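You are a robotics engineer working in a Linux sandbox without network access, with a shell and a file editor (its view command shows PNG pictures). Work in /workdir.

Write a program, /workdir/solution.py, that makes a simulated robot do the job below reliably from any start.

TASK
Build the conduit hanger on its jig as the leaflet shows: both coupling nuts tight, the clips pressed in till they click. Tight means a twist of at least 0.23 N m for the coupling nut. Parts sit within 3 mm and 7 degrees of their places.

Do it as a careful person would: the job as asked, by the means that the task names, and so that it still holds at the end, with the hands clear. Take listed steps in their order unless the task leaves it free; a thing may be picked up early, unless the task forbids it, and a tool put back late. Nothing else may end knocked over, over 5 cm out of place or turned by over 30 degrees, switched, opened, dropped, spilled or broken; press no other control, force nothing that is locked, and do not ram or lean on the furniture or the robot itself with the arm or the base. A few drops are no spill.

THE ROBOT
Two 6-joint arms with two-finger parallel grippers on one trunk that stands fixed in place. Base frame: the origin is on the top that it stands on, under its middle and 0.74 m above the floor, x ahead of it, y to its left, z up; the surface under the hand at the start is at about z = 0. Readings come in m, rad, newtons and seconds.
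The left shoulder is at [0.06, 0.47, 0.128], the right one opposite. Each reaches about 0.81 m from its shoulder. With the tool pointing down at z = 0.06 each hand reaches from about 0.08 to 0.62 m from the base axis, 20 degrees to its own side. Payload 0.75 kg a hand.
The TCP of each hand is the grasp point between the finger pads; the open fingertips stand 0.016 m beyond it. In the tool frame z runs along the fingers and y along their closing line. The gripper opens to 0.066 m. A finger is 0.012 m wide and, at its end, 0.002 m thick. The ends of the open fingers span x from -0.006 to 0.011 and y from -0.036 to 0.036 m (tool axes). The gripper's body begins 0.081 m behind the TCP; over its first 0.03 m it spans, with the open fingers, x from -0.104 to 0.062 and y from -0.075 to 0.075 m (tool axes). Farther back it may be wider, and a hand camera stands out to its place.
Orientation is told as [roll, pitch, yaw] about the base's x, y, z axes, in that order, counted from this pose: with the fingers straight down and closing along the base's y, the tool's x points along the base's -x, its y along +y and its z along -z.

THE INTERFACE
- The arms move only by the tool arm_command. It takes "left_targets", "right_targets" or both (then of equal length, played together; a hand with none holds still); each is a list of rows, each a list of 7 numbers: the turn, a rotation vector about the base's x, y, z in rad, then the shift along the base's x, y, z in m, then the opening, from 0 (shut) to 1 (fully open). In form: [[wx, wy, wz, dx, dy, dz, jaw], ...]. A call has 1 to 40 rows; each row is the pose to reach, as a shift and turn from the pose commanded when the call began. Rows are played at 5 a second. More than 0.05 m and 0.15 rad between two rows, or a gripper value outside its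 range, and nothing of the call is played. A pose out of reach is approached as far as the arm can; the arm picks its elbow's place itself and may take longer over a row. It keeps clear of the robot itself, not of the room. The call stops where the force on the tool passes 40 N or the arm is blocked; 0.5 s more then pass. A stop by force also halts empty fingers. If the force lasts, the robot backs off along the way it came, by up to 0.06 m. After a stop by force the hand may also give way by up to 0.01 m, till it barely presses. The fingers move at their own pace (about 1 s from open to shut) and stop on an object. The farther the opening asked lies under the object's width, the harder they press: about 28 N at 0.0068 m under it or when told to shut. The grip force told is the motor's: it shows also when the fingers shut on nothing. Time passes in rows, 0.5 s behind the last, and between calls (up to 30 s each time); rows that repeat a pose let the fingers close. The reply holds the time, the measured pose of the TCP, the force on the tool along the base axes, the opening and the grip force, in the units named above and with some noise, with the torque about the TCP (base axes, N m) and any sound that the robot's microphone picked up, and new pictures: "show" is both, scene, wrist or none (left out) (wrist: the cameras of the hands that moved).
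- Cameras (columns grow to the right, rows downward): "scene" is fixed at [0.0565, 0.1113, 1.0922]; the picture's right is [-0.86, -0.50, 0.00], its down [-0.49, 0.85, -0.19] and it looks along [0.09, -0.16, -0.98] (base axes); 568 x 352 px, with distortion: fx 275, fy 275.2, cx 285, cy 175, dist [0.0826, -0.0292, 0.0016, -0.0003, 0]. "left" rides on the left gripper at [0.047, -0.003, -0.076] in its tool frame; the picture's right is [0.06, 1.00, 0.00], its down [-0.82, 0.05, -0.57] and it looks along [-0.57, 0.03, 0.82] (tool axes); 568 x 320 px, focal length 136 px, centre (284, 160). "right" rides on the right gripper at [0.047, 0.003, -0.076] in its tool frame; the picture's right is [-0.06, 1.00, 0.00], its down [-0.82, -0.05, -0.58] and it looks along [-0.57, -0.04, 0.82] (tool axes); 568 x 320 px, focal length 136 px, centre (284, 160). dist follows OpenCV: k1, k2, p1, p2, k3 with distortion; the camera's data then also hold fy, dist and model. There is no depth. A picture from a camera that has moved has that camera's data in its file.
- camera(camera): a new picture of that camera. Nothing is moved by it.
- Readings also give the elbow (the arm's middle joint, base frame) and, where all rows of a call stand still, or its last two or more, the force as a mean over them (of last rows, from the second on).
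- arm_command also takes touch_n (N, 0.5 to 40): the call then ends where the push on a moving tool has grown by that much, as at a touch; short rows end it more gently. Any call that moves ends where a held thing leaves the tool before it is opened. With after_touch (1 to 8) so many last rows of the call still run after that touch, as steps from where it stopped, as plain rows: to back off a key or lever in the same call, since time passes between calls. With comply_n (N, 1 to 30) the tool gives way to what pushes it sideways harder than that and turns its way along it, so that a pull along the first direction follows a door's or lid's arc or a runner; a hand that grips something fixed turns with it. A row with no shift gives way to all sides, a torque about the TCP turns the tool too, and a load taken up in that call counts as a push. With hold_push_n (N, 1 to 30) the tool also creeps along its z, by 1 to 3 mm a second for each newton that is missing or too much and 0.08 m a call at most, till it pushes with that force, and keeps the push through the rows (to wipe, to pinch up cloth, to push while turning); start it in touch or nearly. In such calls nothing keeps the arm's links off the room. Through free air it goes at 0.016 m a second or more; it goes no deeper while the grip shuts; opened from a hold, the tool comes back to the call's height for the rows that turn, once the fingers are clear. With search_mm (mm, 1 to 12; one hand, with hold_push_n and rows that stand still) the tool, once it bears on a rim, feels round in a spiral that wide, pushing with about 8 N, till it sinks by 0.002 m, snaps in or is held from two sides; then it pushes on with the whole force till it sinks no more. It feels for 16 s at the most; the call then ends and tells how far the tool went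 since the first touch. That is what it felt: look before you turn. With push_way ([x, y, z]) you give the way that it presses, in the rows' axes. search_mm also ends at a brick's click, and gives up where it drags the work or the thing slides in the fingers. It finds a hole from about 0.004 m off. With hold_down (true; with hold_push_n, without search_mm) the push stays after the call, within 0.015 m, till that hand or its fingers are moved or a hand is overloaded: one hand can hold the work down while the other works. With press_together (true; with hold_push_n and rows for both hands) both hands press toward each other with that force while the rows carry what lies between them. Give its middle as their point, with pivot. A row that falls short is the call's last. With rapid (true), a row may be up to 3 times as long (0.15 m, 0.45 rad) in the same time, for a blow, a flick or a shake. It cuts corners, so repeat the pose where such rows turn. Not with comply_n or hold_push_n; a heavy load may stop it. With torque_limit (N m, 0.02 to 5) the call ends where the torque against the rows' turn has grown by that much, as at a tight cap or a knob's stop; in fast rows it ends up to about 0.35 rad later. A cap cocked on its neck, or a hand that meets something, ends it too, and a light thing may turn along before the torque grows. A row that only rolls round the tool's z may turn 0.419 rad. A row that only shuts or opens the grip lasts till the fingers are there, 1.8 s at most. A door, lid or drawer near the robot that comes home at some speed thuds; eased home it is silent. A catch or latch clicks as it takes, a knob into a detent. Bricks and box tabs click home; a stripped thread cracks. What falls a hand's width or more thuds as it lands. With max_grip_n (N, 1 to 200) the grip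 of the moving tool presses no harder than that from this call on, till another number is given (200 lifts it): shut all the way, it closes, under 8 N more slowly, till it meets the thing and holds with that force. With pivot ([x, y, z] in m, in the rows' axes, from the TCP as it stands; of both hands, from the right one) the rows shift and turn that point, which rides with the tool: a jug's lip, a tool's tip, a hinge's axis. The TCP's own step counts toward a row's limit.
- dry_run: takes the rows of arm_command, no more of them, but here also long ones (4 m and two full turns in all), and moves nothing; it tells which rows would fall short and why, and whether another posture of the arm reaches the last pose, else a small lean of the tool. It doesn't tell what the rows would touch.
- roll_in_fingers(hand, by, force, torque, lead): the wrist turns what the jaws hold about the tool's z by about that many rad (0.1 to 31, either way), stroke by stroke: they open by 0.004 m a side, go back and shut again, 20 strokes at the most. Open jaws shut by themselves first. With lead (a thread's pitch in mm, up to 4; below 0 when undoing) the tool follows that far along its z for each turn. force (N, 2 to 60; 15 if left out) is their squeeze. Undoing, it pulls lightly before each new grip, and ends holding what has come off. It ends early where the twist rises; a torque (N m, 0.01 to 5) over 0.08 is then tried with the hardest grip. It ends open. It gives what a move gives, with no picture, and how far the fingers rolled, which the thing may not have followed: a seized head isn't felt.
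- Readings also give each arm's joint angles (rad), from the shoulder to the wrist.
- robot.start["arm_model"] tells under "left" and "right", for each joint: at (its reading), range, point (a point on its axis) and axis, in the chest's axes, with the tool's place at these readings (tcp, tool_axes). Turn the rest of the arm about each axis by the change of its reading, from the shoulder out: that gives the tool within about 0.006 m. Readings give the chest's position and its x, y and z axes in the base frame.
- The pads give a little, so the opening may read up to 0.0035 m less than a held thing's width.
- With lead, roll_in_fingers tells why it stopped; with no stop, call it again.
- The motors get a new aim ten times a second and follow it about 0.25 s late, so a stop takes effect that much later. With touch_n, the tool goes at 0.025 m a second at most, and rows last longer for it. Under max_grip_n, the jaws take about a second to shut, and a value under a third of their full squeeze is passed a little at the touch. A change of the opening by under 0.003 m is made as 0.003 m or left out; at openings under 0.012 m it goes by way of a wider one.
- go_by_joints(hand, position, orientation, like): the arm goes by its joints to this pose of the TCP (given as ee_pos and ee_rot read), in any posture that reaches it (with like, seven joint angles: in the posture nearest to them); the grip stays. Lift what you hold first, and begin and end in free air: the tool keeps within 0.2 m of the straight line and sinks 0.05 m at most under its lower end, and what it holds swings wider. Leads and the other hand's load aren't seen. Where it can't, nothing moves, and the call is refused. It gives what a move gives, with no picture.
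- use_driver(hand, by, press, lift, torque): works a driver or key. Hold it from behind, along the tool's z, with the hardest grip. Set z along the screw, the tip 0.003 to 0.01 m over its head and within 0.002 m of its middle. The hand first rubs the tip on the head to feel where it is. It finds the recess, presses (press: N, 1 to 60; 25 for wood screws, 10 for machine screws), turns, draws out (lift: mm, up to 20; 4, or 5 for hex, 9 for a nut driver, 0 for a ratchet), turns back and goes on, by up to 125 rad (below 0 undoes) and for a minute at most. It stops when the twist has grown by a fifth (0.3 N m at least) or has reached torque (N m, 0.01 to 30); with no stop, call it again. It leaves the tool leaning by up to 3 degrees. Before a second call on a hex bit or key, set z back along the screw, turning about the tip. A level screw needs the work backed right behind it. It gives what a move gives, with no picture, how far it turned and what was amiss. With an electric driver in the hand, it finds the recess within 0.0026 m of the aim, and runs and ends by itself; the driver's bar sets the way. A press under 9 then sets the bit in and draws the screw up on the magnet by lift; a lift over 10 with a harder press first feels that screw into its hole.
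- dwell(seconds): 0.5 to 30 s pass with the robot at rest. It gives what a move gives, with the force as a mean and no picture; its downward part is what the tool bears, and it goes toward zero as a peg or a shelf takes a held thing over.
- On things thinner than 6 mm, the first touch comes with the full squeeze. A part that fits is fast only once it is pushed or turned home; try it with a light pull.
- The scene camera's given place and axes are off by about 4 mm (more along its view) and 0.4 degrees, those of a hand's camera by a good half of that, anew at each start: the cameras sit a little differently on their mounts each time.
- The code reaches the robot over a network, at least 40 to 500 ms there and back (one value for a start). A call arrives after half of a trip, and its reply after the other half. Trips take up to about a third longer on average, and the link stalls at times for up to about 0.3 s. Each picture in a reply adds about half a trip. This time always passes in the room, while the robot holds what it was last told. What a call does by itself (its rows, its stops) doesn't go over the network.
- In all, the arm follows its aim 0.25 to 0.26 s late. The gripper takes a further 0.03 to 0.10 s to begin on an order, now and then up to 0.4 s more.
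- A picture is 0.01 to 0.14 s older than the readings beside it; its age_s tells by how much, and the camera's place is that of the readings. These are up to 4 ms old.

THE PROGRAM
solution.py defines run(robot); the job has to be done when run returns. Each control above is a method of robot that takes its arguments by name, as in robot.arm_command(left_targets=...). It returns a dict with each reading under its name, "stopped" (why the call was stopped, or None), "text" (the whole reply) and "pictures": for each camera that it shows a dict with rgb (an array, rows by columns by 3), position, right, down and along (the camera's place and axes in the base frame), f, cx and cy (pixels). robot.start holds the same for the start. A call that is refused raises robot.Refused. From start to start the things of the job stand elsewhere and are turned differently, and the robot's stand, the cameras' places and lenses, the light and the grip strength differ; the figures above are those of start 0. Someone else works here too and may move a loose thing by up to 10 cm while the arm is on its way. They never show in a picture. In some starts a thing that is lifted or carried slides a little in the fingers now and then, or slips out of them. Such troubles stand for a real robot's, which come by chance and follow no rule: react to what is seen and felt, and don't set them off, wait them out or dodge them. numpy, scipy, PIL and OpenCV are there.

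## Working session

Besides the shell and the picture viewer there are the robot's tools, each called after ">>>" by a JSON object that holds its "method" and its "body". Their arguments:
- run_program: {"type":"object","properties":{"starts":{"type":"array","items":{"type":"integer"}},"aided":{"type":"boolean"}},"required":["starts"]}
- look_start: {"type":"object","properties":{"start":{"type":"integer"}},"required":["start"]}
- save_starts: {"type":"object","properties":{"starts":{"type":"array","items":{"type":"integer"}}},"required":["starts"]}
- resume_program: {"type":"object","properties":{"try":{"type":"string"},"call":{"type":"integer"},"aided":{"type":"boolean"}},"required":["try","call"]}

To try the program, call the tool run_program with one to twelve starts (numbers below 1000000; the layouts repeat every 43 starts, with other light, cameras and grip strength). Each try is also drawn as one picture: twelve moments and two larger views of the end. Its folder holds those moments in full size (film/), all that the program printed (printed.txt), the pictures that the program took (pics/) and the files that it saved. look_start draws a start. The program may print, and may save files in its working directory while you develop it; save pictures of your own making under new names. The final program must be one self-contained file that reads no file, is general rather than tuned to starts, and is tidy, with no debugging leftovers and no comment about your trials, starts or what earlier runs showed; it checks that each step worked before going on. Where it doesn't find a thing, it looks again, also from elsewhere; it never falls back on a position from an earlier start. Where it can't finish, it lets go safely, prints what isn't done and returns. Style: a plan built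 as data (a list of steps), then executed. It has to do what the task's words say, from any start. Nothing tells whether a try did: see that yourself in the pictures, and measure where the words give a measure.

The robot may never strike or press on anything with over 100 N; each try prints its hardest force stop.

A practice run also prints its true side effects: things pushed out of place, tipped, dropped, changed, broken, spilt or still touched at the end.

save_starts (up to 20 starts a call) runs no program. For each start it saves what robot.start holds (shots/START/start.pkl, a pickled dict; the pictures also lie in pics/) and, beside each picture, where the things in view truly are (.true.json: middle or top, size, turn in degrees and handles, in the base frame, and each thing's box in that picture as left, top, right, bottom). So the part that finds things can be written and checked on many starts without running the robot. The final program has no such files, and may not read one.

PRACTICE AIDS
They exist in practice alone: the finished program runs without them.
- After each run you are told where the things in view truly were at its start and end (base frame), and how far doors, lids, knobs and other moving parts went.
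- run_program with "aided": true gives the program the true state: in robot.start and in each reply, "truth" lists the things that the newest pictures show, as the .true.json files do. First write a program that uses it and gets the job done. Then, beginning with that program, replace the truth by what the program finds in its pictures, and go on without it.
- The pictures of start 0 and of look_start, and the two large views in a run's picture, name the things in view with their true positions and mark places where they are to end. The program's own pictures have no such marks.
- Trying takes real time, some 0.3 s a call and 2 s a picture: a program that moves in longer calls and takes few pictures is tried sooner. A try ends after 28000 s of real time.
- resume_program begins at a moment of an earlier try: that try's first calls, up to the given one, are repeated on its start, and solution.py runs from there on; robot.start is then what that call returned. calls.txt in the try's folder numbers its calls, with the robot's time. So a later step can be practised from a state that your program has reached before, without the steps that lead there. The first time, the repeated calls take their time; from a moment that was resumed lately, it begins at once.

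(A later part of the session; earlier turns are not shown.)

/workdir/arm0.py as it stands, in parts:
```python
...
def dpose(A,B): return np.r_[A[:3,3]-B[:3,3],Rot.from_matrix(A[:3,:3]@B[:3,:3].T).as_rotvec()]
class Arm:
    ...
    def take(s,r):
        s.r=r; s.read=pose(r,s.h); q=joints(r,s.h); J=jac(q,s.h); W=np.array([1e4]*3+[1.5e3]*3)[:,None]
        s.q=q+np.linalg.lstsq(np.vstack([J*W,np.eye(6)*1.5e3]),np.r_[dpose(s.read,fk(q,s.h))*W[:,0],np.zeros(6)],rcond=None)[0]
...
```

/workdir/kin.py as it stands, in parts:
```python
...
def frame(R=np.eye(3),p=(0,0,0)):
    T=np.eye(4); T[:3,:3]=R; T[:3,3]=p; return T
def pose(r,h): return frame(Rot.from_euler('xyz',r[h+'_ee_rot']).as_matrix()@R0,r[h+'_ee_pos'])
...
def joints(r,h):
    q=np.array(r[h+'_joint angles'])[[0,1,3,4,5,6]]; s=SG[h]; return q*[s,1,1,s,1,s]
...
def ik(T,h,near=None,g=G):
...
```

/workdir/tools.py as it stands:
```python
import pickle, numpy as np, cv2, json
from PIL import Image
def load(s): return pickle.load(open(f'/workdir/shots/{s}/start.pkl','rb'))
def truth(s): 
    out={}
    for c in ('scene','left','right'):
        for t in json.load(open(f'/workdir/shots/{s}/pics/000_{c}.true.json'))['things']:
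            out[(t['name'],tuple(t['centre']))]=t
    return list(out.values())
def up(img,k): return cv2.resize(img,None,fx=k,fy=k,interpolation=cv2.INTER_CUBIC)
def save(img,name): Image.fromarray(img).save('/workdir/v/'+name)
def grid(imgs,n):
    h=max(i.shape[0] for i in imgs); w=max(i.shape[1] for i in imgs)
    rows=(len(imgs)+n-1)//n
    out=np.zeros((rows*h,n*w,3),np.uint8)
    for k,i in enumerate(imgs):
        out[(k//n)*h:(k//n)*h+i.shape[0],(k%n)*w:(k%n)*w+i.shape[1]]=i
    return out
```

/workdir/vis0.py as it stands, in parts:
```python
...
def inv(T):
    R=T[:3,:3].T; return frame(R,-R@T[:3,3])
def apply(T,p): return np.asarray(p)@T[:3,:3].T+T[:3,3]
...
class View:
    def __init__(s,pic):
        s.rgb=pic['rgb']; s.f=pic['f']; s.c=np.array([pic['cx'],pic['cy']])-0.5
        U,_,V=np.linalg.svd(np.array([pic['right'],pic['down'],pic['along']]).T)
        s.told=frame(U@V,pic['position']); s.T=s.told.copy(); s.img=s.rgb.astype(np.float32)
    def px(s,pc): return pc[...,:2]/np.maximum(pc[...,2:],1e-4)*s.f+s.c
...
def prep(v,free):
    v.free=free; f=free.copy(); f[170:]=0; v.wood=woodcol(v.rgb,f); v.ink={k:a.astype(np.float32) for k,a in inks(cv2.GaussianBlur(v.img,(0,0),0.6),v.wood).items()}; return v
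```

>>> {"method": "run_program", "body": {"starts": [0,3,10,8], "aided": true}}

```text
start 0: the program ran to its end; ended at 241 s after 107 calls; force stops 0; side effects: none; picture: runs/008_start0/film.png
truly, at the start (base frame, m): slotted strut middle [0.131, 0.088, 0.011], turned -98.0 degrees; hex bolt middle [0.309, 0.42, 0.024], turned 68.0 degrees; square washer middle [0.391, 0.319, 0.017], turned -112.0 degrees; saddle washer middle [0.262, 0.332, 0.008], turned 40.0 degrees; hex bolt middle [0.211, 0.431, 0.024], turned 157.0 degrees; square washer middle [0.364, 0.252, 0.017], turned -112.0 degrees; saddle washer middle [0.396, 0.126, 0.008], turned -161.0 degrees; coupling nut middle [0.269, -0.42, 0.009], turned -135.0 degrees; coupling nut middle [0.407, 0.057, 0.009], turned -84.0 degrees; small conduit clip middle [0.186, -0.386, 0.011], turned -65.0 degrees; large conduit clip middle [0.424, -0.301, 0.014], turned 132.0 degrees; large conduit clip middle [0.484, -0.204, 0.016], turned 31.0 degrees; small conduit clip middle [0.283, -0.204, 0.011], turned -102.0 degrees; washer holder middle [0.378, 0.286, 0.007], turned -112.0 degrees; clip holder middle [0.35, -0.25, 0.008], turned -90.0 degrees; conduit hanger leaflet middle [0.606, 0.087, 0.133], turned -93.0 degrees
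truly, at the end (base frame, m): slotted strut middle [0.131, 0.088, 0.011], turned -98.0 degrees; hex bolt middle [0.309, 0.42, 0.024], turned 68.0 degrees; square washer middle [0.391, 0.319, 0.017], turned -112.0 degrees; saddle washer middle [0.262, 0.332, 0.008], turned 40.0 degrees; hex bolt middle [0.211, 0.431, 0.024], turned 157.0 degrees; square washer middle [0.364, 0.252, 0.017], turned -112.0 degrees; saddle washer middle [0.396, 0.126, 0.008], turned -161.0 degrees; coupling nut middle [0.269, -0.42, 0.009], turned -135.0 degrees; coupling nut middle [0.407, 0.057, 0.009], turned -84.0 degrees; small conduit clip middle [0.186, -0.386, 0.011], turned -65.0 degrees; large conduit clip middle [0.424, -0.301, 0.014], turned 132.0 degrees; large conduit clip middle [0.484, -0.204, 0.016], turned 31.0 degrees; small conduit clip middle [0.219, -0.174, 0.011], turned -144.0 degrees; clip holder middle [0.35, -0.25, 0.008], turned -90.0 degrees; spanner middle [0.459, -0.273, 0.005], turned -94.0 degrees; washer holder middle [0.378, 0.286, 0.007], turned -112.0 degrees
left -1.9 2.1 -1.7 | -1.6 1.7 -1.8 | -1.2 1.7 -1.7 | -1.0 1.5 -1.6 [ 5. -2. -2.]
left 0.2 0.7 -0.2 | 0.1 0.9 0.0 | 0.1 1.0 -0.2 | 0.1 1.1 -0.3 [ 3. -2.  4.]
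left -2.4 2.1 -1.7 | -2.2 1.7 -1.7 | -1.8 1.5 -1.5 | -1.6 1.3 -1.4 [ 5. -2.  3.]
left -2.4 2.3 -1.3 | -1.8 2.5 -1.0 | -1.6 2.3 -0.9 | -1.4 2.2 -0.9 [5. 0. 3.]
left -2.1 2.9 -1.4 | -1.9 2.7 -1.3 | -1.7 2.5 -1.1 | -1.6 2.3 -1.0 [7. 0. 4.]
left 0.4 -1.0 -0.3 | 0.4 -0.1 -0.3 | 0.3 0.0 -0.4 | 0.3 0.1 -0.5 [ 0. -4.  4.]
right -0.7 -0.4 1.2 | -0.5 -0.5 1.0 | -0.6 -0.6 0.8 | -0.5 -1.0 0.6 [ 2. -2. -4.]
right -1.7 -0.4 -0.2 | -1.7 -0.4 -0.3 | -1.7 -0.5 -0.4 | -1.5 -0.7 -0.5 [ 2. -0. -4.]
right -0.6 -1.2 -1.1 | -0.6 -1.2 -1.1 | -0.8 -1.7 -1.0 | -1.1 -1.4 -1.0 [-4.  3. -4.]
right -0.8 -0.4 -0.3 | -0.4 -0.5 -0.4 | -0.5 -0.5 -0.6 | -0.7 -0.8 -0.7 [-1. -2. -1.]
right -1.2 -0.3 -0.5 | -0.2 0.7 -0.2 | -1.2 -1.1 -0.2 | 0.3 0.6 -0.9 [ 5. -7.  0.]
right -0.3 0.0 0.8 | -3.2 -3.6 -3.7 | -2.0 -3.7 -2.3 | -1.4 -1.9 -2.2 [-3.  2.  0.]

start 3: the program ran to its end; ended at 230 s after 114 calls; force stops 0; side effects: none; picture: runs/008_start3/film.png
truly, at the start (base frame, m): slotted strut middle [0.189, 0.007, 0.011], turned -84.0 degrees; hex bolt middle [0.18, 0.226, 0.024], turned 17.0 degrees; square washer middle [0.321, 0.289, 0.017], turned -90.0 degrees; saddle washer middle [0.406, 0.293, 0.008], turned 155.0 degrees; hex bolt middle [0.442, 0.13, 0.024], turned -135.0 degrees; square washer middle [0.321, 0.217, 0.017], turned -90.0 degrees; saddle washer middle [0.5, 0.315, 0.008], turned -135.0 degrees; coupling nut middle [0.412, -0.133, 0.009], turned -142.0 degrees; coupling nut middle [0.338, -0.474, 0.009], turned -165.0 degrees; small conduit clip middle [0.151, -0.247, 0.011], turned 135.0 degrees; large conduit clip middle [0.438, -0.229, 0.011], turned -84.0 degrees; large conduit clip middle [0.214, -0.448, 0.011], turned -30.0 degrees; small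 conduit clip middle [0.229, -0.301, 0.011], turned -151.0 degrees; clip holder middle [0.35, -0.35, 0.008], turned -90.0 degrees; washer holder middle [0.321, 0.253, 0.007], turned -90.0 degrees; spanner middle [0.477, -0.375, 0.005], turned -73.0 degrees
truly, at the end (base frame, m): slotted strut middle [0.189, 0.007, 0.011], turned -84.0 degrees; hex bolt middle [0.18, 0.226, 0.024], turned 17.0 degrees; square washer middle [0.321, 0.289, 0.017], turned -90.0 degrees; saddle washer middle [0.406, 0.293, 0.008], turned 155.0 degrees; hex bolt middle [0.442, 0.13, 0.024], turned -135.0 degrees; square washer middle [0.321, 0.217, 0.017], turned -90.0 degrees; saddle washer middle [0.5, 0.315, 0.008], turned -135.0 degrees; coupling nut middle [0.412, -0.133, 0.009], turned -142.0 degrees; coupling nut middle [0.338, -0.474, 0.009], turned -165.0 degrees; small conduit clip middle [0.1, -0.248, 0.018], turned 120.0 degrees; large conduit clip middle [0.438, -0.229, 0.011], turned -84.0 degrees; large conduit clip middle [0.214, -0.448, 0.011], turned -30.0 degrees; small conduit clip middle [0.155, -0.269, 0.011], turned -166.0 degrees; clip holder middle [0.35, -0.35, 0.008], turned -90.0 degrees; spanner middle [0.477, -0.375, 0.005], turned -73.0 degrees; washer holder middle [0.321, 0.253, 0.007], turned -90.0 degrees
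left -2.4 2.6 -3.3 | -2.1 1.8 -2.7 | -1.9 1.7 -2.6 | -2.1 1.4 -1.2 [ 2.  5. -0.]
left -2.0 2.2 -2.7 | -2.1 2.6 -3.0 | -1.9 2.8 -2.7 | -1.8 2.6 -2.7 [ 7.  2. -0.]
left -3.6 2.3 -4.0 | -3.2 2.5 -3.2 | -3.1 2.4 -3.0 | -2.9 2.2 -2.9 [ 7.  3. -0.]
left 1.0 -1.1 1.5 | 0.5 -0.2 1.1 | 0.1 0.3 0.7 | -1.0 0.0 0.6 [-1. -2. -0.]
left -0.9 0.4 -0.8 | -1.0 0.6 -1.0 | -1.0 0.7 -1.1 | -1.1 0.9 -1.3 [0. 0. 2.]
left -0.3 0.8 -1.2 | -0.2 0.8 0.6 | -1.0 1.1 0.7 | -0.3 1.9 0.2 [ 5. -2.  0.]
cal None ["right hand out of reach, approached as far as the arm can: row 6 (row 6: the arm would meet the robot's body; short by 0.017 m and 0.14 rad)"]
right -3.9 -5.1 0.3 | -2.3 -1.7 1.2 | -3.5 -3.6 -1.1 | -2.9 -1.1 0.5 [ 2. 23. -0.]
right -1.8 -1.5 1.6 | -4.0 -4.4 -2.3 | -2.2 -1.9 0.3 | -2.2 -1.7 0.3 [ 2. 23. -2.]
right -0.6 -1.4 0.2 | -2.7 -4.4 -2.9 | -1.7 -1.3 -0.2 | -1.6 -1.1 -0.1 [ 4. 19. -0.]
right -3.2 -2.9 -2.5 | -1.7 -0.5 1.2 | -3.8 -3.2 -2.0 | -2.1 -0.7 0.7 [ 4. 23.  3.]
right -2.4 -4.6 -1.1 | -2.1 -3.1 0.0 | -2.0 -2.8 0.1 | -1.9 -2.6 0.1 [-0. 23.  2.]
right -1.8 -4.4 -1.2 | -0.2 -1.4 0.3 | -2.2 -3.8 -2.7 | -1.3 -1.3 -0.3 [ 3. 21.  1.]
small conduit clip None ["right hand out of reach, approached as far as the arm can: row 5 (row 5: the arm would meet the robot's body; short by 0.002 m and 0.07 rad)"]
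small conduit clip None ["right hand out of reach, approached as far as the arm can: row 1 (row 1: the arm would meet the robot's body; short by 0.003 m and 0.105 rad)"]

start 10: the program ran to its end; ended at 248 s after 114 calls; force stops 0; side effects: none; picture: runs/008_start10/film.png
truly, at the start (base frame, m): slotted strut middle [0.389, -0.139, 0.011], turned -94.0 degrees; hex bolt middle [0.525, 0.148, 0.024], turned -138.0 degrees; square washer middle [0.336, 0.191, 0.017], turned -83.0 degrees; saddle washer middle [0.217, 0.109, 0.008], turned -84.0 degrees; hex bolt middle [0.415, 0.054, 0.024], turned -117.0 degrees; square washer middle [0.345, 0.12, 0.017], turned -83.0 degrees; saddle washer middle [0.164, 0.244, 0.008], turned 123.0 degrees; coupling nut middle [0.29, -0.504, 0.009], turned -88.0 degrees; coupling nut middle [0.282, -0.426, 0.009], turned 126.0 degrees; small conduit clip middle [0.193, -0.214, 0.011], turned 125.0 degrees; large conduit clip middle [0.46, -0.103, 0.011], turned -93.0 degrees; large conduit clip middle [0.406, -0.352, 0.011], turned 83.0 degrees; small conduit clip middle [0.052, -0.271, 0.011], turned -85.0 degrees; washer holder middle [0.34, 0.156, 0.007], turned -83.0 degrees; spanner middle [0.461, -0.363, 0.005], turned -87.0 degrees; clip holder middle [0.35, -0.45, 0.008], turned -90.0 degrees
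truly, at the end (base frame, m): slotted strut middle [0.389, -0.139, 0.011], turned -94.0 degrees; hex bolt middle [0.525, 0.148, 0.024], turned -138.0 degrees; square washer middle [0.336, 0.191, 0.017], turned -83.0 degrees; saddle washer middle [0.217, 0.109, 0.008], turned -84.0 degrees; hex bolt middle [0.415, 0.054, 0.024], turned -117.0 degrees; square washer middle [0.345, 0.12, 0.017], turned -83.0 degrees; saddle washer middle [0.164, 0.244, 0.008], turned 123.0 degrees; coupling nut middle [0.258, -0.466, 0.009], turned -30.0 degrees; coupling nut middle [0.282, -0.426, 0.009], turned 126.0 degrees; small conduit clip middle [0.123, -0.231, 0.011], turned -173.0 degrees; large conduit clip middle [0.46, -0.103, 0.011], turned -93.0 degrees; large conduit clip middle [0.406, -0.352, 0.011], turned 83.0 degrees; small conduit clip middle [0.052, -0.271, 0.011], turned -85.0 degrees; clip holder middle [0.35, -0.45, 0.008], turned -90.0 degrees; spanner middle [0.461, -0.363, 0.005], turned -87.0 degrees; washer holder middle [0.34, 0.156, 0.007], turned -83.0 degrees
left -2.1 3.9 0.1 | -1.7 2.8 1.5 | -1.2 1.7 1.7 | -1.3 2.3 1.6 [ 2. -2. -5.]
left 0.3 0.0 3.3 | 0.1 0.0 3.1 | -0.9 1.2 3.0 | 0.3 -0.4 2.6 [-9. -5. -3.]
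left -1.5 2.4 1.8 | -0.5 1.0 1.7 | -0.4 0.7 1.8 | -0.4 0.3 1.8 [ 0.  0. -3.]
left -1.5 3.0 -0.4 | -0.3 0.9 -0.4 | -0.6 2.2 0.1 | 0.5 0.7 0.1 [-2. -4. -2.]
left -0.9 0.2 2.3 | -0.9 1.3 2.0 | -1.2 2.3 2.1 | -0.8 1.2 2.2 [ 4. -0. -2.]
left -1.2 1.9 1.7 | -1.0 1.8 1.7 | -0.9 1.7 1.7 | -0.9 1.5 1.8 [-4. -1. -0.]
cal None ["right hand out of reach, approached as far as the arm can: row 3 (row 3: the arm would meet the robot's body; short by 0.018 m and 0.07 rad)"]
cal None ["right hand out of reach, approached as far as the arm can: row 7 (row 7: the arm would meet the robot's body; short by 0.006 m and 0.07 rad)"]
right -3.1 -2.7 0.7 | -0.9 0.1 2.0 | -2.7 -2.3 -0.2 | -1.4 1.1 2.3 [ 9.  28.  -2.1]
right -4.0 -1.7 -0.1 | -1.6 1.0 1.8 | -1.7 0.1 1.7 | -1.8 -0.1 1.7 [ 5.  28.  -0.1]
right -2.6 -2.2 1.0 | -0.6 0.7 3.0 | -1.7 -0.6 1.9 | -2.3 -1.0 0.7 [ 7.  31.  -0.1]
right -3.2 -1.1 1.9 | -3.4 -1.4 0.7 | -2.4 -2.0 0.4 | -2.3 -1.9 -0.1 [ 2.1 30.  -5. ]
right -2.6 -1.7 -0.2 | -2.7 -1.9 0.1 | -2.5 -1.6 0.1 | -2.5 -1.6 0.2 [ 4.1 30.  -5.1]
right -1.0 0.0 3.7 | -2.8 -2.2 -0.1 | -0.9 1.1 1.6 | -1.9 -1.2 -0.3 [ 2.1 28.  -7. ]
small conduit clip None ["right hand out of reach, approached as far as the arm can: row 6 (row 6: the arm would meet the robot's body; short by 0.005 m and 0.052 rad)"]
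small conduit clip None ["right hand out of reach, approached as far as the arm can: row 1 (row 1: the arm would meet the robot's body; short by 0.003 m and 0.087 rad)"]

start 8: the program ran to its end; ended at 202 s after 102 calls; force stops 0; side effects: none; picture: runs/008_start8/film.png
truly, at the start (base frame, m): slotted strut middle [0.395, 0.05, 0.011], turned -90.0 degrees; hex bolt middle [0.458, 0.322, 0.024], turned -89.0 degrees; square washer middle [0.33, 0.391, 0.017], turned -98.0 degrees; saddle washer middle [0.468, 0.144, 0.008], turned -58.0 degrees; hex bolt middle [0.352, 0.133, 0.024], turned 85.0 degrees; square washer middle [0.321, 0.32, 0.017], turned -98.0 degrees; saddle washer middle [0.524, 0.423, 0.008], turned 128.0 degrees; coupling nut middle [0.19, 0.034, 0.009], turned 40.0 degrees; coupling nut middle [0.295, -0.234, 0.009], turned -13.0 degrees; small conduit clip middle [0.188, -0.378, 0.011], turned 148.0 degrees; large conduit clip middle [0.15, -0.165, 0.011], turned -150.0 degrees; large conduit clip middle [0.161, -0.06, 0.011], turned -120.0 degrees; small conduit clip middle [0.466, -0.28, 0.018], turned 130.0 degrees; clip holder middle [0.35, -0.25, 0.008], turned -90.0 degrees; spanner middle [0.466, -0.281, 0.005], turned -95.0 degrees; washer holder middle [0.326, 0.356, 0.007], turned -98.0 degrees
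truly, at the end (base frame, m): slotted strut middle [0.395, 0.05, 0.011], turned -90.0 degrees; hex bolt middle [0.458, 0.322, 0.024], turned -89.0 degrees; square washer middle [0.33, 0.391, 0.017], turned -98.0 degrees; saddle washer middle [0.468, 0.144, 0.008], turned -58.0 degrees; hex bolt middle [0.352, 0.133, 0.024], turned 85.0 degrees; square washer middle [0.321, 0.32, 0.017], turned -98.0 degrees; saddle washer middle [0.524, 0.423, 0.008], turned 128.0 degrees; coupling nut middle [0.19, 0.034, 0.009], turned 40.0 degrees; coupling nut middle [0.295, -0.234, 0.009], turned -13.0 degrees; small conduit clip middle [0.188, -0.378, 0.011], turned 148.0 degrees; large conduit clip middle [0.15, -0.165, 0.011], turned -150.0 degrees; large conduit clip middle [0.161, -0.06, 0.011], turned -120.0 degrees; small conduit clip middle [0.466, -0.28, 0.018], turned 130.0 degrees; clip holder middle [0.35, -0.25, 0.008], turned -90.0 degrees; washer holder middle [0.326, 0.356, 0.007], turned -98.0 degrees; spanner middle [0.466, -0.281, 0.005], turned -95.0 degrees
left -2.6 4.2 -3.1 | -2.5 4.0 -2.9 | -2.5 3.8 -2.8 | -2.4 3.7 -2.7 [ 4.  2. -0.]
left -3.2 5.4 -3.2 | -4.0 3.8 -3.0 | -3.3 3.0 -2.3 | -3.0 2.8 -2.1 [ 5.  2. -0.]
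left -4.3 3.7 -3.2 | -3.1 3.8 -2.1 | -3.0 3.6 -2.2 | -2.8 3.5 -2.4 [7. 7. 2.]
left -0.7 -0.2 -0.9 | -0.9 0.5 -0.0 | -0.1 -0.6 -0.9 | -0.0 1.6 -1.1 [0. 0. 4.]
left 0.3 2.6 -2.3 | -0.1 2.7 -2.3 | -0.2 2.6 -2.1 | -0.4 2.4 -2.1 [4. 4. 1.]
left -0.4 1.6 -1.8 | -0.7 1.3 -1.4 | -0.6 1.1 -1.0 | 0.0 0.2 -0.4 [ 0. -2.  3.]
cal None ["right hand out of reach, approached as far as the arm can: row 11 (row 11: the arm would meet the robot's body; short by 0.004 m and 0.035 rad)"]
right -3.9 -2.2 -3.4 | -4.0 -2.5 -3.5 | -3.8 -2.3 -3.3 | -4.0 -2.6 -3.2 [ 2. -7.  2.]
right -2.1 -1.4 -3.7 | -2.1 -1.4 -3.8 | -2.4 -1.4 -4.0 | -2.5 -1.4 -4.1 [ 0. -5.  2.]
right -4.5 -1.5 -2.8 | -3.7 -1.6 -2.5 | -2.8 -1.9 -2.5 | -2.7 -1.9 -2.5 [ 2. -7.  0.]
right -1.2 -3.6 -2.4 | -1.1 -3.4 -2.3 | -1.4 -2.9 -2.1 | -1.4 -2.8 -2.1 [ 4. -7.  0.]
right -3.8 -1.1 -3.8 | -3.7 -1.0 -3.7 | -3.6 -1.0 -3.7 | -3.5 -1.0 -3.6 [ 0. -5.  0.]
right -2.7 -0.9 -4.6 | -2.6 -0.9 -4.5 | -2.5 -0.9 -4.4 | -2.5 -0.9 -4.4 [-2. -5. -0.]
```

```bash
cd /workdir; cat > t2.py <<'E'
from kin import *
from tools import *
exec(open('arm0.py').read())
np.set_printoptions(suppress=True,linewidth=220,precision=1)
class Rb: pass
for s in (0,3,10,8):
    log,start=pickle.load(open(f'runs/008_start{s}/log.pkl','rb')); rb=Rb(); rb.start=start
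    a=Arm(rb,'left',[]); prev=a.q; D=[]; rows=[]
    for h,tag,aim,r in log:
        if h!='left': continue
        a.take(r); d=(ik(aim,h)-a.q)*1e3; m=(a.q-prev)*1e3; prev=a.q
        if tag=='cal': D.append((d,m))
        if tag=='fine': rows.append((d,m))
    d,m=np.array(D).transpose(1,0,2)
    print(s,' '.join('[%.1f±%.1f %.1f±%.1f]'%(d[m[:,j]>30,j].mean(),d[m[:,j]>30,j].std(),d[m[:,j]<-30,j].mean(),d[m[:,j]<-30,j].std()) for j in range(6)))
    if s in(8,):
        for d,m in rows[:16]: print('   ',d,m)
    if s==0:
        for x,y in D[:12]: print('   ',x,y)
E
python t2.py
```

```text
0 [-1.3±5.6 -4.2±5.5] [9.2±9.6 -25.1±15.5] [19.3±13.8 -1.8±18.7] [12.7±13.2 -0.7±15.4] [-17.0±19.1 -24.6±19.8] [-3.2±11.3 -11.1±11.2]
    [ -7.   -5.3  11.5  14.6 -20.9 -12.3] [ 142.4 -445.4  818.   -15.1 -369.7  628.6]
    [ -4.9  19.2 -13.9   8.8   1.3  -1.5] [   2.   588.6 -584.6   -5.1  672.6   82. ]
    [ -3.3  14.2 -22.8   6.8   4.4  -4.3] [-503.5  205.7 -479.7   12.9 -413.1 -461. ]
    [ -7.9   4.2  -3.3  16.1 -11.6  -5.4] [-29.   13.9 -26.1  -9.4  18.8 852.2]
    [  4.5 -53.6  44.4  -1.7 -56.6   5.9] [ 285.4 -114.6  235.4   17.9  -65.7 2055.8]
    [ -2.5 -17.3  33.4   0.6 -50.6   0.9] [-309.2   16.2  -72.9   -2.3   25.3 -243.3]
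    [  3.9 -38.9  27.4  -3.8 -32.5  12.7] [ 813.7 -130.   405.7 -586.3  129.8   11.3]
    [ -9.  -38.1  16.5  15.8 -46.8 -10.9] [-724.7  -84.1  -31.5  571.1 -255.9 -497.6]
    [ -6.2 -27.9  24.   -8.9 -43.3  13.5] [ 984.3 -216.9  435.9 -766.5 -197.7  102.9]
    [ -1.2  -6.7 -15.6   3.2  -2.4  -6.6] [ -689.9   -71.1   -28.9  1087.   -186.9 -2762.7]
    [  1.9  20.9 -20.    1.    7.4   2.2] [-394.   117.4 -175.7   27.    69.  -158.3]
    [  6.3   1.6  -2.3 -15.2 -13.5 -11. ] [  -38.6   528.1  -684.9    74.2   941.3 -1394.7]
3 [-2.9±4.2 -3.9±5.9] [9.9±10.9 -16.8±8.6] [14.4±9.9 -8.0±14.2] [11.3±11.4 0.4±13.5] [-22.2±16.6 -22.0±17.1] [-0.4±12.5 -8.0±11.5]
10 [-0.9±10.1 -3.7±5.8] [7.1±13.3 -15.1±14.7] [22.4±13.7 6.0±21.8] [8.9±14.2 -13.6±23.9] [-19.6±24.8 -38.5±23.9] [7.0±25.1 -5.1±12.9]
8 [-4.3±8.0 -4.0±5.9] [6.7±8.7 -18.0±14.8] [18.5±9.0 -7.1±12.4] [9.3±14.0 -8.9±24.3] [-20.7±15.5 -26.5±17.3] [-1.0±11.8 -6.0±23.3]
    [  0.6  24.6 -33.1  -0.7  16.4   0.6] [-0.2 19.9  1.4  0.2 -8.6 -0.2]
    [  0.6  23.7 -31.   -3.8  14.2   0.8] [-0.1  0.7 -1.9  0.2  1.9 -0.1]
    [  0.9  23.6 -30.5  -3.8  14.3   3.8] [-0.1 -0.1 -0.3 -0.3 -0.3 -0. ]
    [  1.   23.2 -29.6  -3.6  14.    3.6] [ 0.1  0.4 -1.   0.   0.5  0. ]
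    [  1.9  24.1 -32.7  -3.3   9.    4.1] [ 3.  18.2 -7.8 -0.2 -3.2  1.6]
    [  0.6  22.9 -30.1  -3.7   9.7   6.5] [-3.7  1.  -2.6  0.2 -0.6 -1.9]
    [  5.7  22.3 -27.   -4.2  10.7   6.7] [ 0.3  0.9 -3.8  0.1  0.1  0.1]
    [  5.4  22.8 -27.   -4.2  11.5   6.4] [ 0.2  0.3 -1.1  0.1  0.2  0.1]
    [  6.6  -7.9 -14.6  -4.1   3.1   9.4] [  7.7 -10.1  26.4   0.  -14.1   5.9]
    [  3.3  22.7 -26.9  -2.3   7.7   5.2] [ 3.6  1.3 -5.7 -2.1  5.6  4.7]
    [  3.3  21.5 -25.4  -0.6   6.1   5.6] [ 0.2  1.5 -1.8 -0.7  1.6  0.2]
    [  2.3  20.9 -25.1   5.    6.5   4.3] [ 0.2  0.6 -0.3  0.1 -0.4  0.1]
    [ -0.2  13.8 -11.    1.2  -3.1  -0.1] [-5.7  0.4 -0.1  3.9 -9.1 -5.1]
    [  4.6 -14.7 -11.   -5.2   3.3   6.2] [ 0.4 -2.3  0.3  0.1  3.4  0.2]
    [  2.9  18.8 -16.5  -1.6   8.1   4.7] [  1.5  -1.4   5.3  -3.2 -14.8   0.9]
    [  0.5  18.4 -16.5   3.    9.7   5.2] [2.7 0.1 0.5 0.6 7.9 0.3]
```

```bash
cd /workdir; cat > t2.py <<'E'
from kin import *
from tools import *
exec(open('arm0.py').read())
np.set_printoptions(suppress=True,linewidth=220,precision=1)
for s in (0,8):
    log,start=pickle.load(open(f'runs/008_start{s}/log.pkl','rb'))
    print(start['left_ee_rot'])
    for h,tag,aim,r in [l for l in log if l[0]=='left'][:(24 if s==0 else 40)][(0 if s==0 else 20):]:
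        e=dpose(aim,pose(r,h))*1e3
        print(tag,joints(r,h).round(2)*10,'pos',e[:3],'rot',e[3:],'rot tool',aim[:3,:3].T@e[3:],r['left_wrist_force'],r['left_wrist_torque'])
E
python t2.py
```

```text
[0.009, 0.008, 0.0]
cal [-5.8 -2.5 21.6 -0.1 12.4 -1. ] pos [ 1.1  0.4 -1.9] rot [  3.2 -19.7   0.1] rot tool [-12.  -16.   -0.1] [3.7, -3.3, 1.2] [0.07, 0.08, 0.0]
cal [-5.8  3.4 15.8 -0.2 19.1 -0.1] pos [ 2.9 -1.7 -3.7] rot [11.6  1.  -7.2] rot tool [-11.7   7.1  -0.4] [-4.7, 3.6, -1.1] [-0.05, -0.16, -0.01]
cal [-10.9   5.5  11.   -0.1  15.   -4.8] pos [ 1.6 -3.8 -0.4] rot [-0.7 -8.   0.2] rot tool [-4.  -7.  -0.2] [-3.5, 5.5, -1.9] [0.17, 0.05, -0.01]
cal [-11.1   5.6  10.7  -0.2  15.2   3.8] pos [ 0.6 -3.1 -1.2] rot [ -2.5 -19.3  -3.5] rot tool [-19.   -4.    3.5] [-1.7, 3.9, 0.5] [0.01, 0.05, 0.04]
cal [-8.3  4.5 13.1  0.  14.5 24.3] pos [ 1.4  1.  11.8] rot [-49.5 -43.4  -1.4] rot tool [-43.9  49.    1.4] [4.1, -6.6, 0.8] [0.09, 0.08, 0.0]
cal [-11.4   4.6  12.4  -0.   14.8  21.9] pos [-0.1 -2.2 -1.7] rot [-31.4 -15.4  -4.1] rot tool [-28.   21.1   4.1] [-1.7, 5.0, -0.6] [-0.06, -0.1, 0.01]
cal [-3.2  3.3 16.4 -5.9 16.1 22. ] pos [-0.6  0.9  5.9] rot [-14.9 -44.5  12.6] rot tool [-39.3  23.3  16.5] [4.5, -2.5, -0.4] [0.01, -0.12, 0.08]
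cal [-10.5   2.5  16.1  -0.2  13.5  17. ] pos [ 1.8 -4.4 10.5] rot [-51.8 -47.4  -2. ] rot tool [-66.   24.1   2. ] [-0.2, 0.0, -2.0] [0.07, 0.07, 0.0]
cal [-0.6  0.3 20.5 -7.8 11.5 18.1] pos [ 0.7 -0.7  2.4] rot [  5.1 -42.6  13.7] rot tool [-41.6   2.3  17.1] [5.3, 0.0, -0.7] [-0.05, 0.12, -0.1]
cal [-7.5 -0.4 20.2  3.   9.7 -9.6] pos [ 3.9 -3.6  7.7] rot [-16.9 -19.    2.3] rot tool [ 16.1 -18.   -8.3] [-0.4, -0.1, -3.0] [0.05, 0.11, 0.04]
cal [-11.5   0.8  18.4   3.3  10.3 -11.2] pos [ 2.9 -3.5 -2.3] rot [8.8 1.4 1.6] rot tool [-8.5  2.9  1.4] [-1.6, 4.8, -0.2] [-0.15, -0.02, -0.01]
cal [-11.9   6.1  11.6   4.   19.8 -25.1] pos [ 1.1 -1.7 -2.8] rot [-20.8   2.6  12.4] rot tool [ -6.9  20.9 -10.4] [-2.1, 6.2, -1.1] [-0.09, 0.0, -0.02]
cal [ -7.7   4.7  12.8   0.2  14.3 -16.4] pos [ 1.7 -0.2 12.2] rot [-35.4  -9.5   2.1] rot tool [30.  21.  -2.1] [5.0, -5.7, 0.9] [0.1, 0.09, -0.02]
cal [-10.7   5.2  11.5  -0.   14.7  -9.6] pos [ 0.3 -3.7 -1.5] rot [ 3.3  2.7 -5.8] rot tool [-3.   3.   5.8] [-2.8, 4.3, -0.2] [-0.04, -0.07, -0.03]
cal [-6.5 -0.9 20.6  0.6  8.5 -1.9] pos [ 1.8 -0.2  2.9] rot [ -5.7 -20.8   5.1] rot tool [ -6.1 -21.1  -3.2] [3.8, -2.9, 2.4] [0.08, 0.12, 0.03]
cal [-12.7  -1.7  22.7  -5.4   4.4   7.4] pos [ 0.2 -0.5  3.7] rot [-15.6 -19.7   5.8] rot tool [-19.2 -15.    8.5] [2.0, -5.1, -0.2] [0.14, 0.06, -0.07]
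cal [-4.6  1.1 17.6 -0.2 12.8  7.1] pos [ 3.6  0.4 -2.9] rot [ 13.1 -17.2   7.6] rot tool [-21.    4.9  -7.6] [-4.0, 3.0, -1.0] [-0.11, -0.11, 0.01]
cal [-10.5   2.   16.4  -0.   13.4  20.5] pos [ 1.3 -3.5 -2.9] rot [-29.2 -20.2  -4.7] rot tool [-30.   19.1   4.7] [-2.2, 4.4, -1.5] [-0.18, -0.05, 0.03]
cal [-8.8  2.7 16.9 -7.7  9.6 14.4] pos [ 2.3 -0.9 -5.5] rot [  1.  -11.7  23.8] rot tool [-23.5   4.8 -11.3] [1.7, -1.8, 1.9] [0.08, 0.02, -0.11]
cal [-10.2   2.9  15.5  -2.4  10.3   6.9] pos [ 0.7 -3.9 -0.9] rot [ -0.8 -17.8   2.1] rot tool [-17.5  -0.    4.2] [-2.8, 5.6, -0.5] [-0.11, -0.08, 0.04]
cal [-4.7  0.6 18.4 -0.1 12.9 22.2] pos [-0.4  0.8  2.9] rot [-14.  -46.   -2.1] rot tool [-32.9  35.    2.1] [4.1, -2.4, -0.7] [-0.09, -0.11, -0.01]
cal [-9.8  0.8 19.3  6.7 13.6 11.3] pos [-0.3  1.2 -7.5] rot [ 14.5 -25.6 -10.1] rot tool [-13.   28.1   2.3] [1.4, -0.6, 0.7] [-0.13, 0.02, -0.07]
 [-9.9  2.1 15.8  0.  13.5 -9.9] pos [ 2.2 -4.9 -3.1] rot [-2.  5.  3.] rot tool [ 2.  5. -3.] [-2.5, 4.2, -1.2] [0.13, 0.04, -0.04]
 [-9.9  2.6 16.7  0.  12.  -9.9] pos [-0.4 -1.3 -7.8] rot [12.  12.   2.1] rot tool [-12.   12.   -2.1] [0.6, -0.3, 1.8] [0.16, 0.08, -0.03]
[0.009, 0.007, -0.002]
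cal [-10.2  -2.1  22.7   6.7  13.5  10.6] pos [ 1.2  0.2 -6.3] rot [ 10.5 -19.6  -8.8] rot tool [-11.   21.1   2.3] [0.9, 0.0, 1.3] [-0.12, 0.0, -0.05]
cal [-2.9 -1.5 20.7 -0.1 12.4  2.2] pos [ 6.7 -2.1 -2.8] rot [  8.9 -12.8   5.1] rot tool [-14.   -7.   -5.1] [-3.6, 0.1, -1.3] [0.03, 0.12, -0.01]
 [-9.9  2.1 15.9 -0.  13.4 -9.9] pos [ 2.9 -4.5 -0.3] rot [-0.  2. -2.] rot tool [0. 2. 2.] [-2.7, 4.1, -1.7] [-0.11, -0.05, -0.01]
 [-9.9  2.6 16.8 -0.  12.  -9.9] pos [ 2.  -2.6 -6.8] rot [7. 5. 0.] rot tool [-7.  5. -0.] [0.3, -0.7, 2.5] [0.09, 0.07, 0.0]
fine [-9.9  2.8 16.8 -0.  11.9 -9.9] pos [ 3.4 -5.  -1.2] rot [5.9 4.9 0. ] rot tool [-5.9  4.9 -0. ] [-3.0, 4.2, -1.5] [-0.06, -0.03, -0.01]
fine [-9.9  2.8 16.8 -0.  11.9 -9.9] pos [ 2.8 -5.1 -1.4] rot [3.1 6.9 0.9] rot tool [-3.1  6.9 -0.8] [-2.6, 3.2, 0.0] [-0.09, -0.02, -0.01]
fine [-9.9  2.8 16.8 -0.  11.9 -9.9] pos [ 2.8 -4.9 -1.4] rot [ 3.8  7.2 -1.8] rot tool [-3.8  7.1  1.8] [-1.8, 2.7, 0.1] [-0.09, -0.04, -0.03]
fine [-9.9  2.8 16.8 -0.  11.9 -9.9] pos [ 2.8 -4.7 -1.5] rot [ 4.1  7.  -1.6] rot tool [-4.1  7.   1.6] [-2.0, 3.6, 0.0] [-0.11, -0.06, -0.03]
fine [-9.9  3.  16.7 -0.  11.9 -9.9] pos [ 4.2 -6.  -1.2] rot [-2.   3.  -1.6] rot tool [2.  3.  1.7] [-3.2, 3.7, -0.6] [0.09, 0.05, 0.03]
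fine [-9.9  3.  16.7 -0.  11.9 -9.9] pos [ 3.2 -5.6 -1.3] rot [-0.1  5.1 -5.1] rot tool [0.1 5.  5.1] [-2.1, 4.3, -0.5] [0.01, 0.02, 0.0]
fine [-9.9  3.  16.6 -0.  11.9 -9.9] pos [ 4.3 -3.6 -2. ] rot [3.2 7.7 0. ] rot tool [-3.2  7.7  0. ] [-2.7, 4.1, -0.5] [-0.03, -0.04, 0.0]
fine [-9.9  3.  16.6 -0.  11.9 -9.9] pos [ 4.1 -3.5 -2.2] rot [3.8 8.1 0.1] rot tool [-3.8  8.1 -0.1] [-2.7, 4.5, 0.6] [-0.06, -0.05, 0.01]
fine [-9.8  2.9 16.9 -0.  11.8 -9.8] pos [ 4.1 -2.5  7.4] rot [-18.5  -6.8  -1.7] rot tool [18.5 -6.7  1.8] [2.3, -5.3, 0.3] [0.11, 0.06, -0.03]
fine [-9.8  2.9 16.8 -0.  11.8 -9.8] pos [ 4.2 -4.4 -2.1] rot [ 1.2  5.  -1.9] rot tool [-1.2  4.9  1.9] [-2.1, 4.3, -1.1] [-0.11, -0.02, -0.04]
fine [-9.8  2.9 16.8 -0.  11.8 -9.8] pos [ 4.3 -4.1 -2.1] rot [ 1.7  2.2 -2.7] rot tool [-1.7  2.2  2.7] [-2.6, 3.0, -1.5] [-0.14, -0.05, 0.06]
fine [-9.8  2.9 16.8 -0.  11.8 -9.8] pos [ 4.7 -3.6 -1.9] rot [ 4.8 -2.1 -4.4] rot tool [-4.8 -2.2  4.4] [-3.5, 3.9, -0.2] [-0.06, -0.01, 0.03]
fine [-9.8  2.9 16.8  0.  11.7 -9.8] pos [ 2.1 -2.7 -2.7] rot [ 0.3 -0.6 -1.2] rot tool [-0.3 -0.6  1.2] [0.2, 0.6, 0.7] [0.09, 0.05, 0.01]
fine [-9.8  2.9 16.8  0.  11.8 -9.8] pos [ 2.7 -2.2  9.3] rot [-21.2  -8.3  -0. ] rot tool [21.2 -8.3  0. ] [1.4, -2.8, -1.4] [-0.12, -0.05, -0.01]
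fine [-9.8  2.9 16.9 -0.  11.6 -9.8] pos [ 2.3 -1.7 -3.3] rot [ 7.2  7.6 -1.8] rot tool [-7.2  7.6  1.7] [0.0, 1.0, 1.9] [-0.08, -0.05, -0.02]
fine [-9.8  2.9 16.9 -0.  11.7 -9.8] pos [ 2.  -1.6 -3.1] rot [10.9  5.1 -6.2] rot tool [-10.9   5.    6.2] [-0.9, 0.3, 0.5] [-0.07, -0.07, 0.0]
```

```bash
cd /workdir; cat > t2.py <<'E'
from ba import *
exec(open('arm0.py').read())
np.set_printoptions(suppress=True,linewidth=220,precision=1)
L=pickle.load(open('runs/007_start0/log.pkl','rb')); g,Ts,views=pickle.load(open('ba0.pkl','rb'))
for i,v in zip(range(8,20),views):
    h,t,aim,r=L[i]; P=pose(r,h); Tr=v.T@inv(v.told)@P
    print(i,joints(r,h)*10,'aim-read',dpose(aim,P)*1e3,'aim-true',dpose(aim,Tr)*1e3, 'tool',aim[:3,:3].T@dpose(aim,Tr)[3:]*1e3)
for s in (0,3,10,8):
  log,start=pickle.load(open(f'runs/008_start{s}/log.pkl','rb'))
  A=[];b=[]
  for h,tag,aim,r in log:
    if h=='left' and tag=='cal':
        A.append(np.c_[aim[:3,:3],np.eye(3)]); b.append(dpose(aim,pose(r,h))[3:]*1e3)
  A=np.vstack(A);b=np.concatenate(b); x=np.linalg.lstsq(A,b,rcond=None)[0]; print(s,x,(A@x-b).std(),b.std())
E
python t2.py
```

```text
8 [-8.4  0.5 18.6 -0.  12.2 -8.4] aim-read [ 0.7 -0.5 -7.7 12.  10.   4.1] aim-true [  1.8  -1.  -10.   23.6  -4.8 -36.2] tool [-23.6  -4.8  36.2]
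9 [-8.4  1.8 18.8 -0.  10.7 -8.4] aim-read [ 1.9 -0.6 -6.7 11.  10.   4.1] aim-true [  2.6  -0.8  -8.7  21.3  -3.3 -38.4] tool [-21.3  -3.3  38.4]
10 [-9.   2.2 18.4 -0.1 10.9  1.4] aim-read [  1.9  -4.9  -2.8   6.  -10.4  -7.2] aim-true [  1.6  -4.9  -4.5  13.  -20.6 -49.6] tool [-24.3   0.9  49.6]
11 [-9.7  2.1 18.8 -0.2 10.9 11.3] aim-read [  0.3  -1.6   4.7 -20.1 -39.2  -8.3] aim-true [ -0.3  -0.1   3.  -14.2 -46.2 -50.8] tool [-47.2  10.8  50.8]
12 [ -8.3   1.6  19.6   0.1  10.5 -16.2] aim-read [  2.5  -0.6   3.4 -21.9  -2.1   5.3] aim-true [  4.1   0.1   1.8  -8.3 -11.4 -37.1] tool [13.9 -2.2 37.1]
13 [-10.5   1.1  21.2   6.8   7.7 -15.1] aim-read [  1.2  -2.4   3.5 -14.8  -5.5   2.5] aim-true [  1.9  -4.    3.   10.3 -17.7 -41.4] tool [ 11.8 -17.7  41. ]
14 [-8.8  4.  16.2 -0.5 15.5 -0.9] aim-read [  2.6  -2.9  -4.    6.9  -2.1 -10.3] aim-true [  2.7  -3.   -5.6   5.3  -3.4 -48.9] tool [-26.2   1.3  41.7]
15 [-10.2   4.2  14.   -0.   13.1 -10.2] aim-read [ 2.1 -4.4 -1.3  2.   0.   0. ] aim-true [  3.8  -4.9  -3.2  11.1 -16.9 -39. ] tool [-11.1 -16.9  39. ]
16 [-10.9   5.   12.7  -0.1  13.7  -0.4] aim-read [  0.6  -4.   -1.2   5.3 -13.1  -5.2] aim-true [  1.1  -4.5  -3.1  10.1 -28.  -43.5] tool [-29.3  -5.3  43.5]
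17 [-12.3   0.6  20.8   0.1  10.2 -12.4] aim-read [  0.5  -2.6   2.1 -21.    2.    2. ] aim-true [  2.5  -2.8   0.2 -14.3 -14.2 -41.3] tool [ 14.3 -14.2  41.3]
18 [-12.8   0.9  20.2  -0.1  10.3  -2.4] aim-read [-0.4 -4.3 -4.2  7.8 -9.4 -7.2] aim-true [  0.3  -4.3  -6.2   8.8 -24.9 -50.3] tool [-26.   -4.8  50.3]
19 [-11.7  -1.2  24.   -6.2   5.2  10.7] aim-read [  1.3  -1.9   1.1 -14.7 -22.1  13.5] aim-true [  0.9  -0.3  -0.4  -4.8 -40.  -21.5] tool [-24.1   2.2  38.7]
0 [-13.   15.7   4.8 -17.1 -16.2   4.7] 9.834002673440809 17.45758087263531
3 [-12.1  11.8   6.7 -17.7 -16.5   5.6] 9.061170652214708 16.03146380688424
10 [-19.9  12.3   8.5 -21.  -12.7   7.1] 7.023792946289711 17.38306891452562
8 [-11.2  13.7   4.9 -15.2 -16.9   5.8] 8.813348503607697 16.50792089424166
```

```bash
cd /workdir; cat > t2.py <<'E'
from ba import *
ims=[]
for s in (0,8,3):
    log,start=pickle.load(open(f'runs/008_start{s}/log.pkl','rb'))
    for i,(h,tag,aim,r) in enumerate(log):
        if 'clip' in tag:
            v=prep(View(r['pictures'][h]),np.ones((320,568),bool)); m=v.ink['blue' if 'small' in tag else 'orange']>0.5; m[:,:184]=0; m[:,384:]=0; m[150:]=0
            if m.sum()<900 or m[:2].any(): continue
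            y,x=np.array(np.nonzero(m)).mean(1).astype(int); y=max(y,50); print(s,i,tag,m.sum(),end='; ')
            ims.append(up(v.rgb[y-50:y+50,x-50:x+50],4))
save(grid(ims[:12],4),'a.png')
E
python t2.py
```

```text
0 101 small conduit clip 1080; 0 104 small conduit clip 1239; 3 101 small conduit clip 1161; 3 104 small conduit clip 2232; 3 105 small conduit clip 2007; 3 108 small conduit clip 1234; 3 111 small conduit clip 2127; 
```

View /workdir/v/a.png

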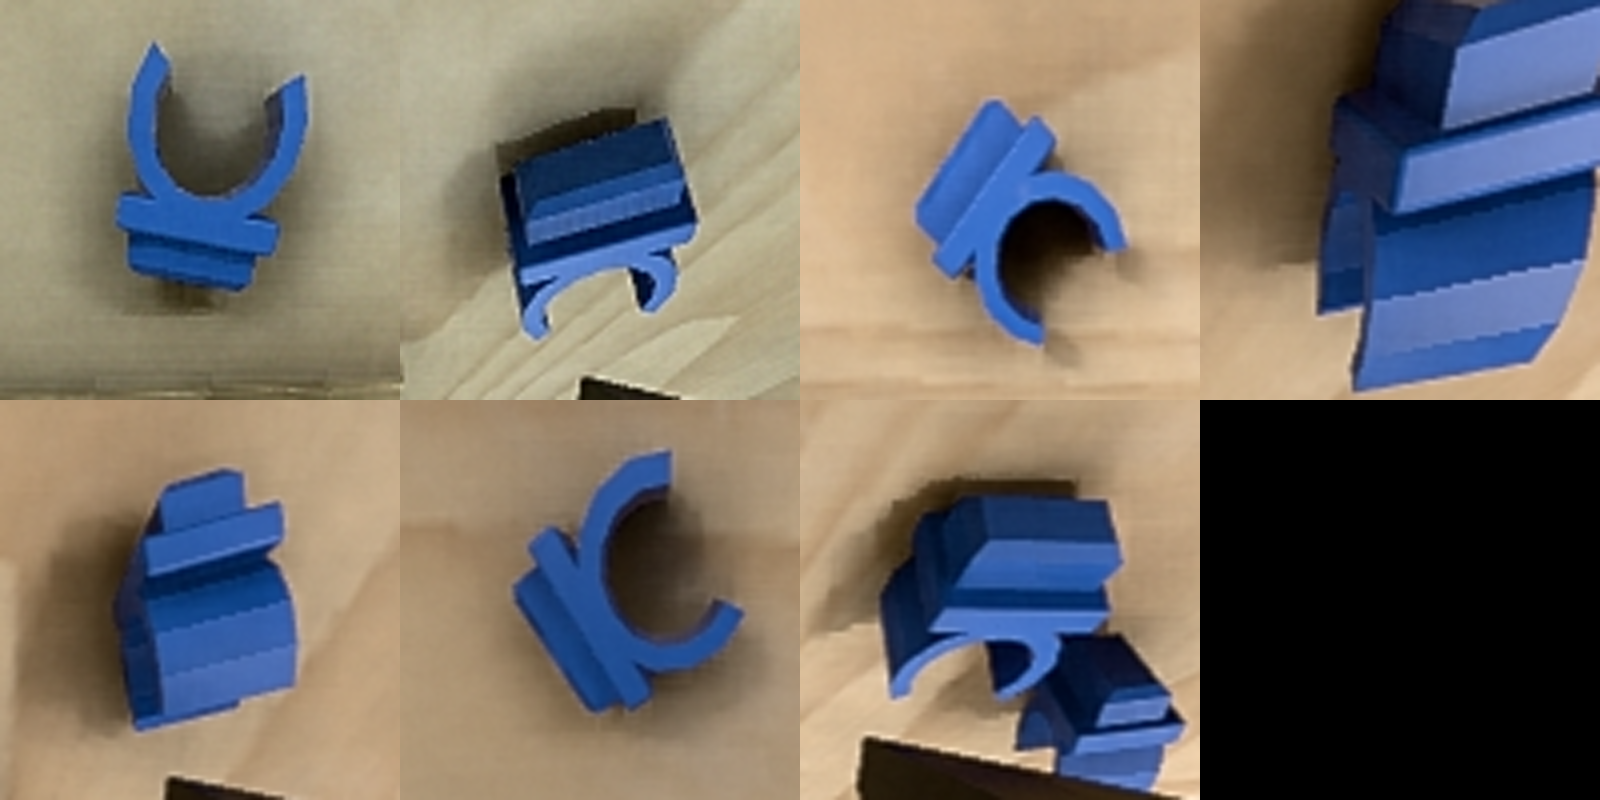

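```bash
cd /workdir; cat > t3.py <<'E'
from ba import *
import itertools
out=[]; J={}
for s in range(43):
    d=load(s); p=d['pictures']['scene']; K=np.array([[p['f'],0,p['cx']-.5],[0,p['fy'],p['cy']-.5],[0,0,1]])
    C=frame(np.array([p['right'],p['down'],p['along']]).T,p['position']); Ci=inv(C)
    xs=np.arange(0.75,-0.1,-0.004); ys=np.arange(0.62,-0.62,-0.004); X,Y=np.meshgrid(xs,ys,indexing='ij')
    P=apply(Ci,np.c_[X.ravel(),Y.ravel(),np.full(X.size,0.025)])
    uv=cv2.projectPoints(P,np.zeros(3),np.zeros(3),K,np.array(p['dist']))[0].reshape(*X.shape,2).astype(np.float32)
    im=cv2.remap(p['rgb'],uv,None,cv2.INTER_LINEAR)
    dark=((im.max(2)<95)&(np.ptp(im,axis=2)<30)).astype(np.float32)
    sc=cv2.blur(dark,(12,12))*2-cv2.blur(dark,(19,19))*2.2
    best=(-9,)
    for a in np.radians(np.arange(-20,21,1)):
        dx,dy=int(round(31.25*np.sin(a))),int(round(31.25*np.cos(a)))
        S=np.roll(sc,(dx,dy),(0,1))+np.roll(sc,(-dx,-dy),(0,1)); S[(abs(X-.28)>.12)|(abs(Y)>.25)]=-9
        i=np.unravel_index(S.argmax(),S.shape)
        if S[i]>best[0]: best=(S[i],X[i],Y[i],-90+np.degrees(-a))
    J[s]=best[1:]; print(s,np.round(best,2),end=' ')
    f=lambda x,y:(int((0.62-y)/0.004),int((0.75-x)/0.004))
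    for t in truth(s):
        col={'hex':(255,0,255),'cou':(255,255,255),'sma':(0,0,255),'lar':(255,60,0),'sad':(0,255,0)}.get(t['name'][:3])
        if col: cv2.circle(im,f(*t['centre'][:2]),5,col,1)
    cv2.circle(im,f(*best[1:3]),3,(255,0,0),-1); cv2.putText(im,str(s),(5,20),0,0.7,(255,0,0),2); out.append(im)
save(grid(out[:42],6),'a.png'); pickle.dump(J,open('jigs.pkl','wb'))
E
python t3.py
```

```text
0 [ 1.86e+00  2.80e-01  5.00e-02 -9.00e+01] 1 [  1.66   0.27   0.1  -90.  ] 2 [ 1.77e+00  2.70e-01  4.00e-02 -9.00e+01] 3 [ 1.67e+00  2.80e-01 -6.00e-02 -9.00e+01] 4 [ 1.7e+00  2.7e-01  5.0e-02 -9.0e+01] 5 [ 1.78e+00  1.80e-01 -5.00e-02 -9.00e+01] 6 [  1.97   0.23  -0.1  -90.  ] 7 [ 1.95e+00  2.80e-01  5.00e-02 -9.00e+01] 8 [ 1.76e+00  2.80e-01  4.00e-02 -9.00e+01] 9 [ 1.75e+00  2.30e-01  4.00e-02 -9.00e+01] 10 [  1.6    0.27  -0.16 -90.  ] 11 [  1.52   0.24  -0.   -90.  ] 12 [ 1.66e+00  2.10e-01 -5.00e-02 -9.00e+01] 13 [ 1.62e+00  2.80e-01 -5.00e-02 -9.00e+01] 14 [ 1.9e+00  2.7e-01  5.0e-02 -9.0e+01] 15 [ 1.8e+00  2.8e-01  5.0e-02 -9.0e+01] 16 [ 1.84e+00  2.80e-01 -6.00e-02 -9.00e+01] 17 [ 1.55e+00  2.70e-01  5.00e-02 -9.00e+01] 18 [ 1.61e+00  1.70e-01  4.00e-02 -9.00e+01] 19 [  1.68   0.24   0.1  -90.  ] 20 [  1.74   0.23   0.1  -90.  ] 21 [  1.87   0.28   0.11 -90.  ] 22 [ 1.81e+00  2.80e-01 -5.00e-02 -9.00e+01] 23 [ 1.84e+00  2.20e-01 -6.00e-02 -9.00e+01] 24 [ 1.83e+00  2.70e-01  5.00e-02 -9.00e+01] 25 [ 1.54e+00  2.80e-01  6.00e-02 -9.00e+01] 26 [ 1.84e+00  2.80e-01 -6.00e-02 -9.00e+01] 27 [  1.85   0.29   0.12 -90.  ] 28 [  1.82   0.23   0.1  -90.  ] 29 [ 1.73e+00  2.80e-01 -4.00e-02 -9.00e+01] 30 [ 1.85e+00  2.70e-01  4.00e-02 -9.00e+01] 31 [ 1.85e+00  2.70e-01 -5.00e-02 -9.00e+01] 32 [ 1.52e+00  2.80e-01  4.00e-02 -8.80e+01] 33 [ 1.8e+00  1.8e-01  4.0e-02 -9.0e+01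] 34 [ 1.84e+00  2.70e-01  4.00e-02 -9.00e+01] 35 [ 1.76e+00  2.80e-01 -5.00e-02 -9.00e+01] 36 [ 1.78e+00  2.30e-01 -6.00e-02 -9.00e+01] 37 [  1.83   0.29   0.15 -90.  ] 38 [ 1.8e+00  2.8e-01 -5.0e-02 -9.0e+01] 39 [ 1.69e+00  2.80e-01  4.00e-02 -9.00e+01] 40 [ 1.64e+00  2.90e-01 -1.00e-02 -9.00e+01] 41 [ 1.84e+00  2.70e-01 -6.00e-02 -9.00e+01] 42 [  1.85   0.29   0.16 -90.  ] 
```

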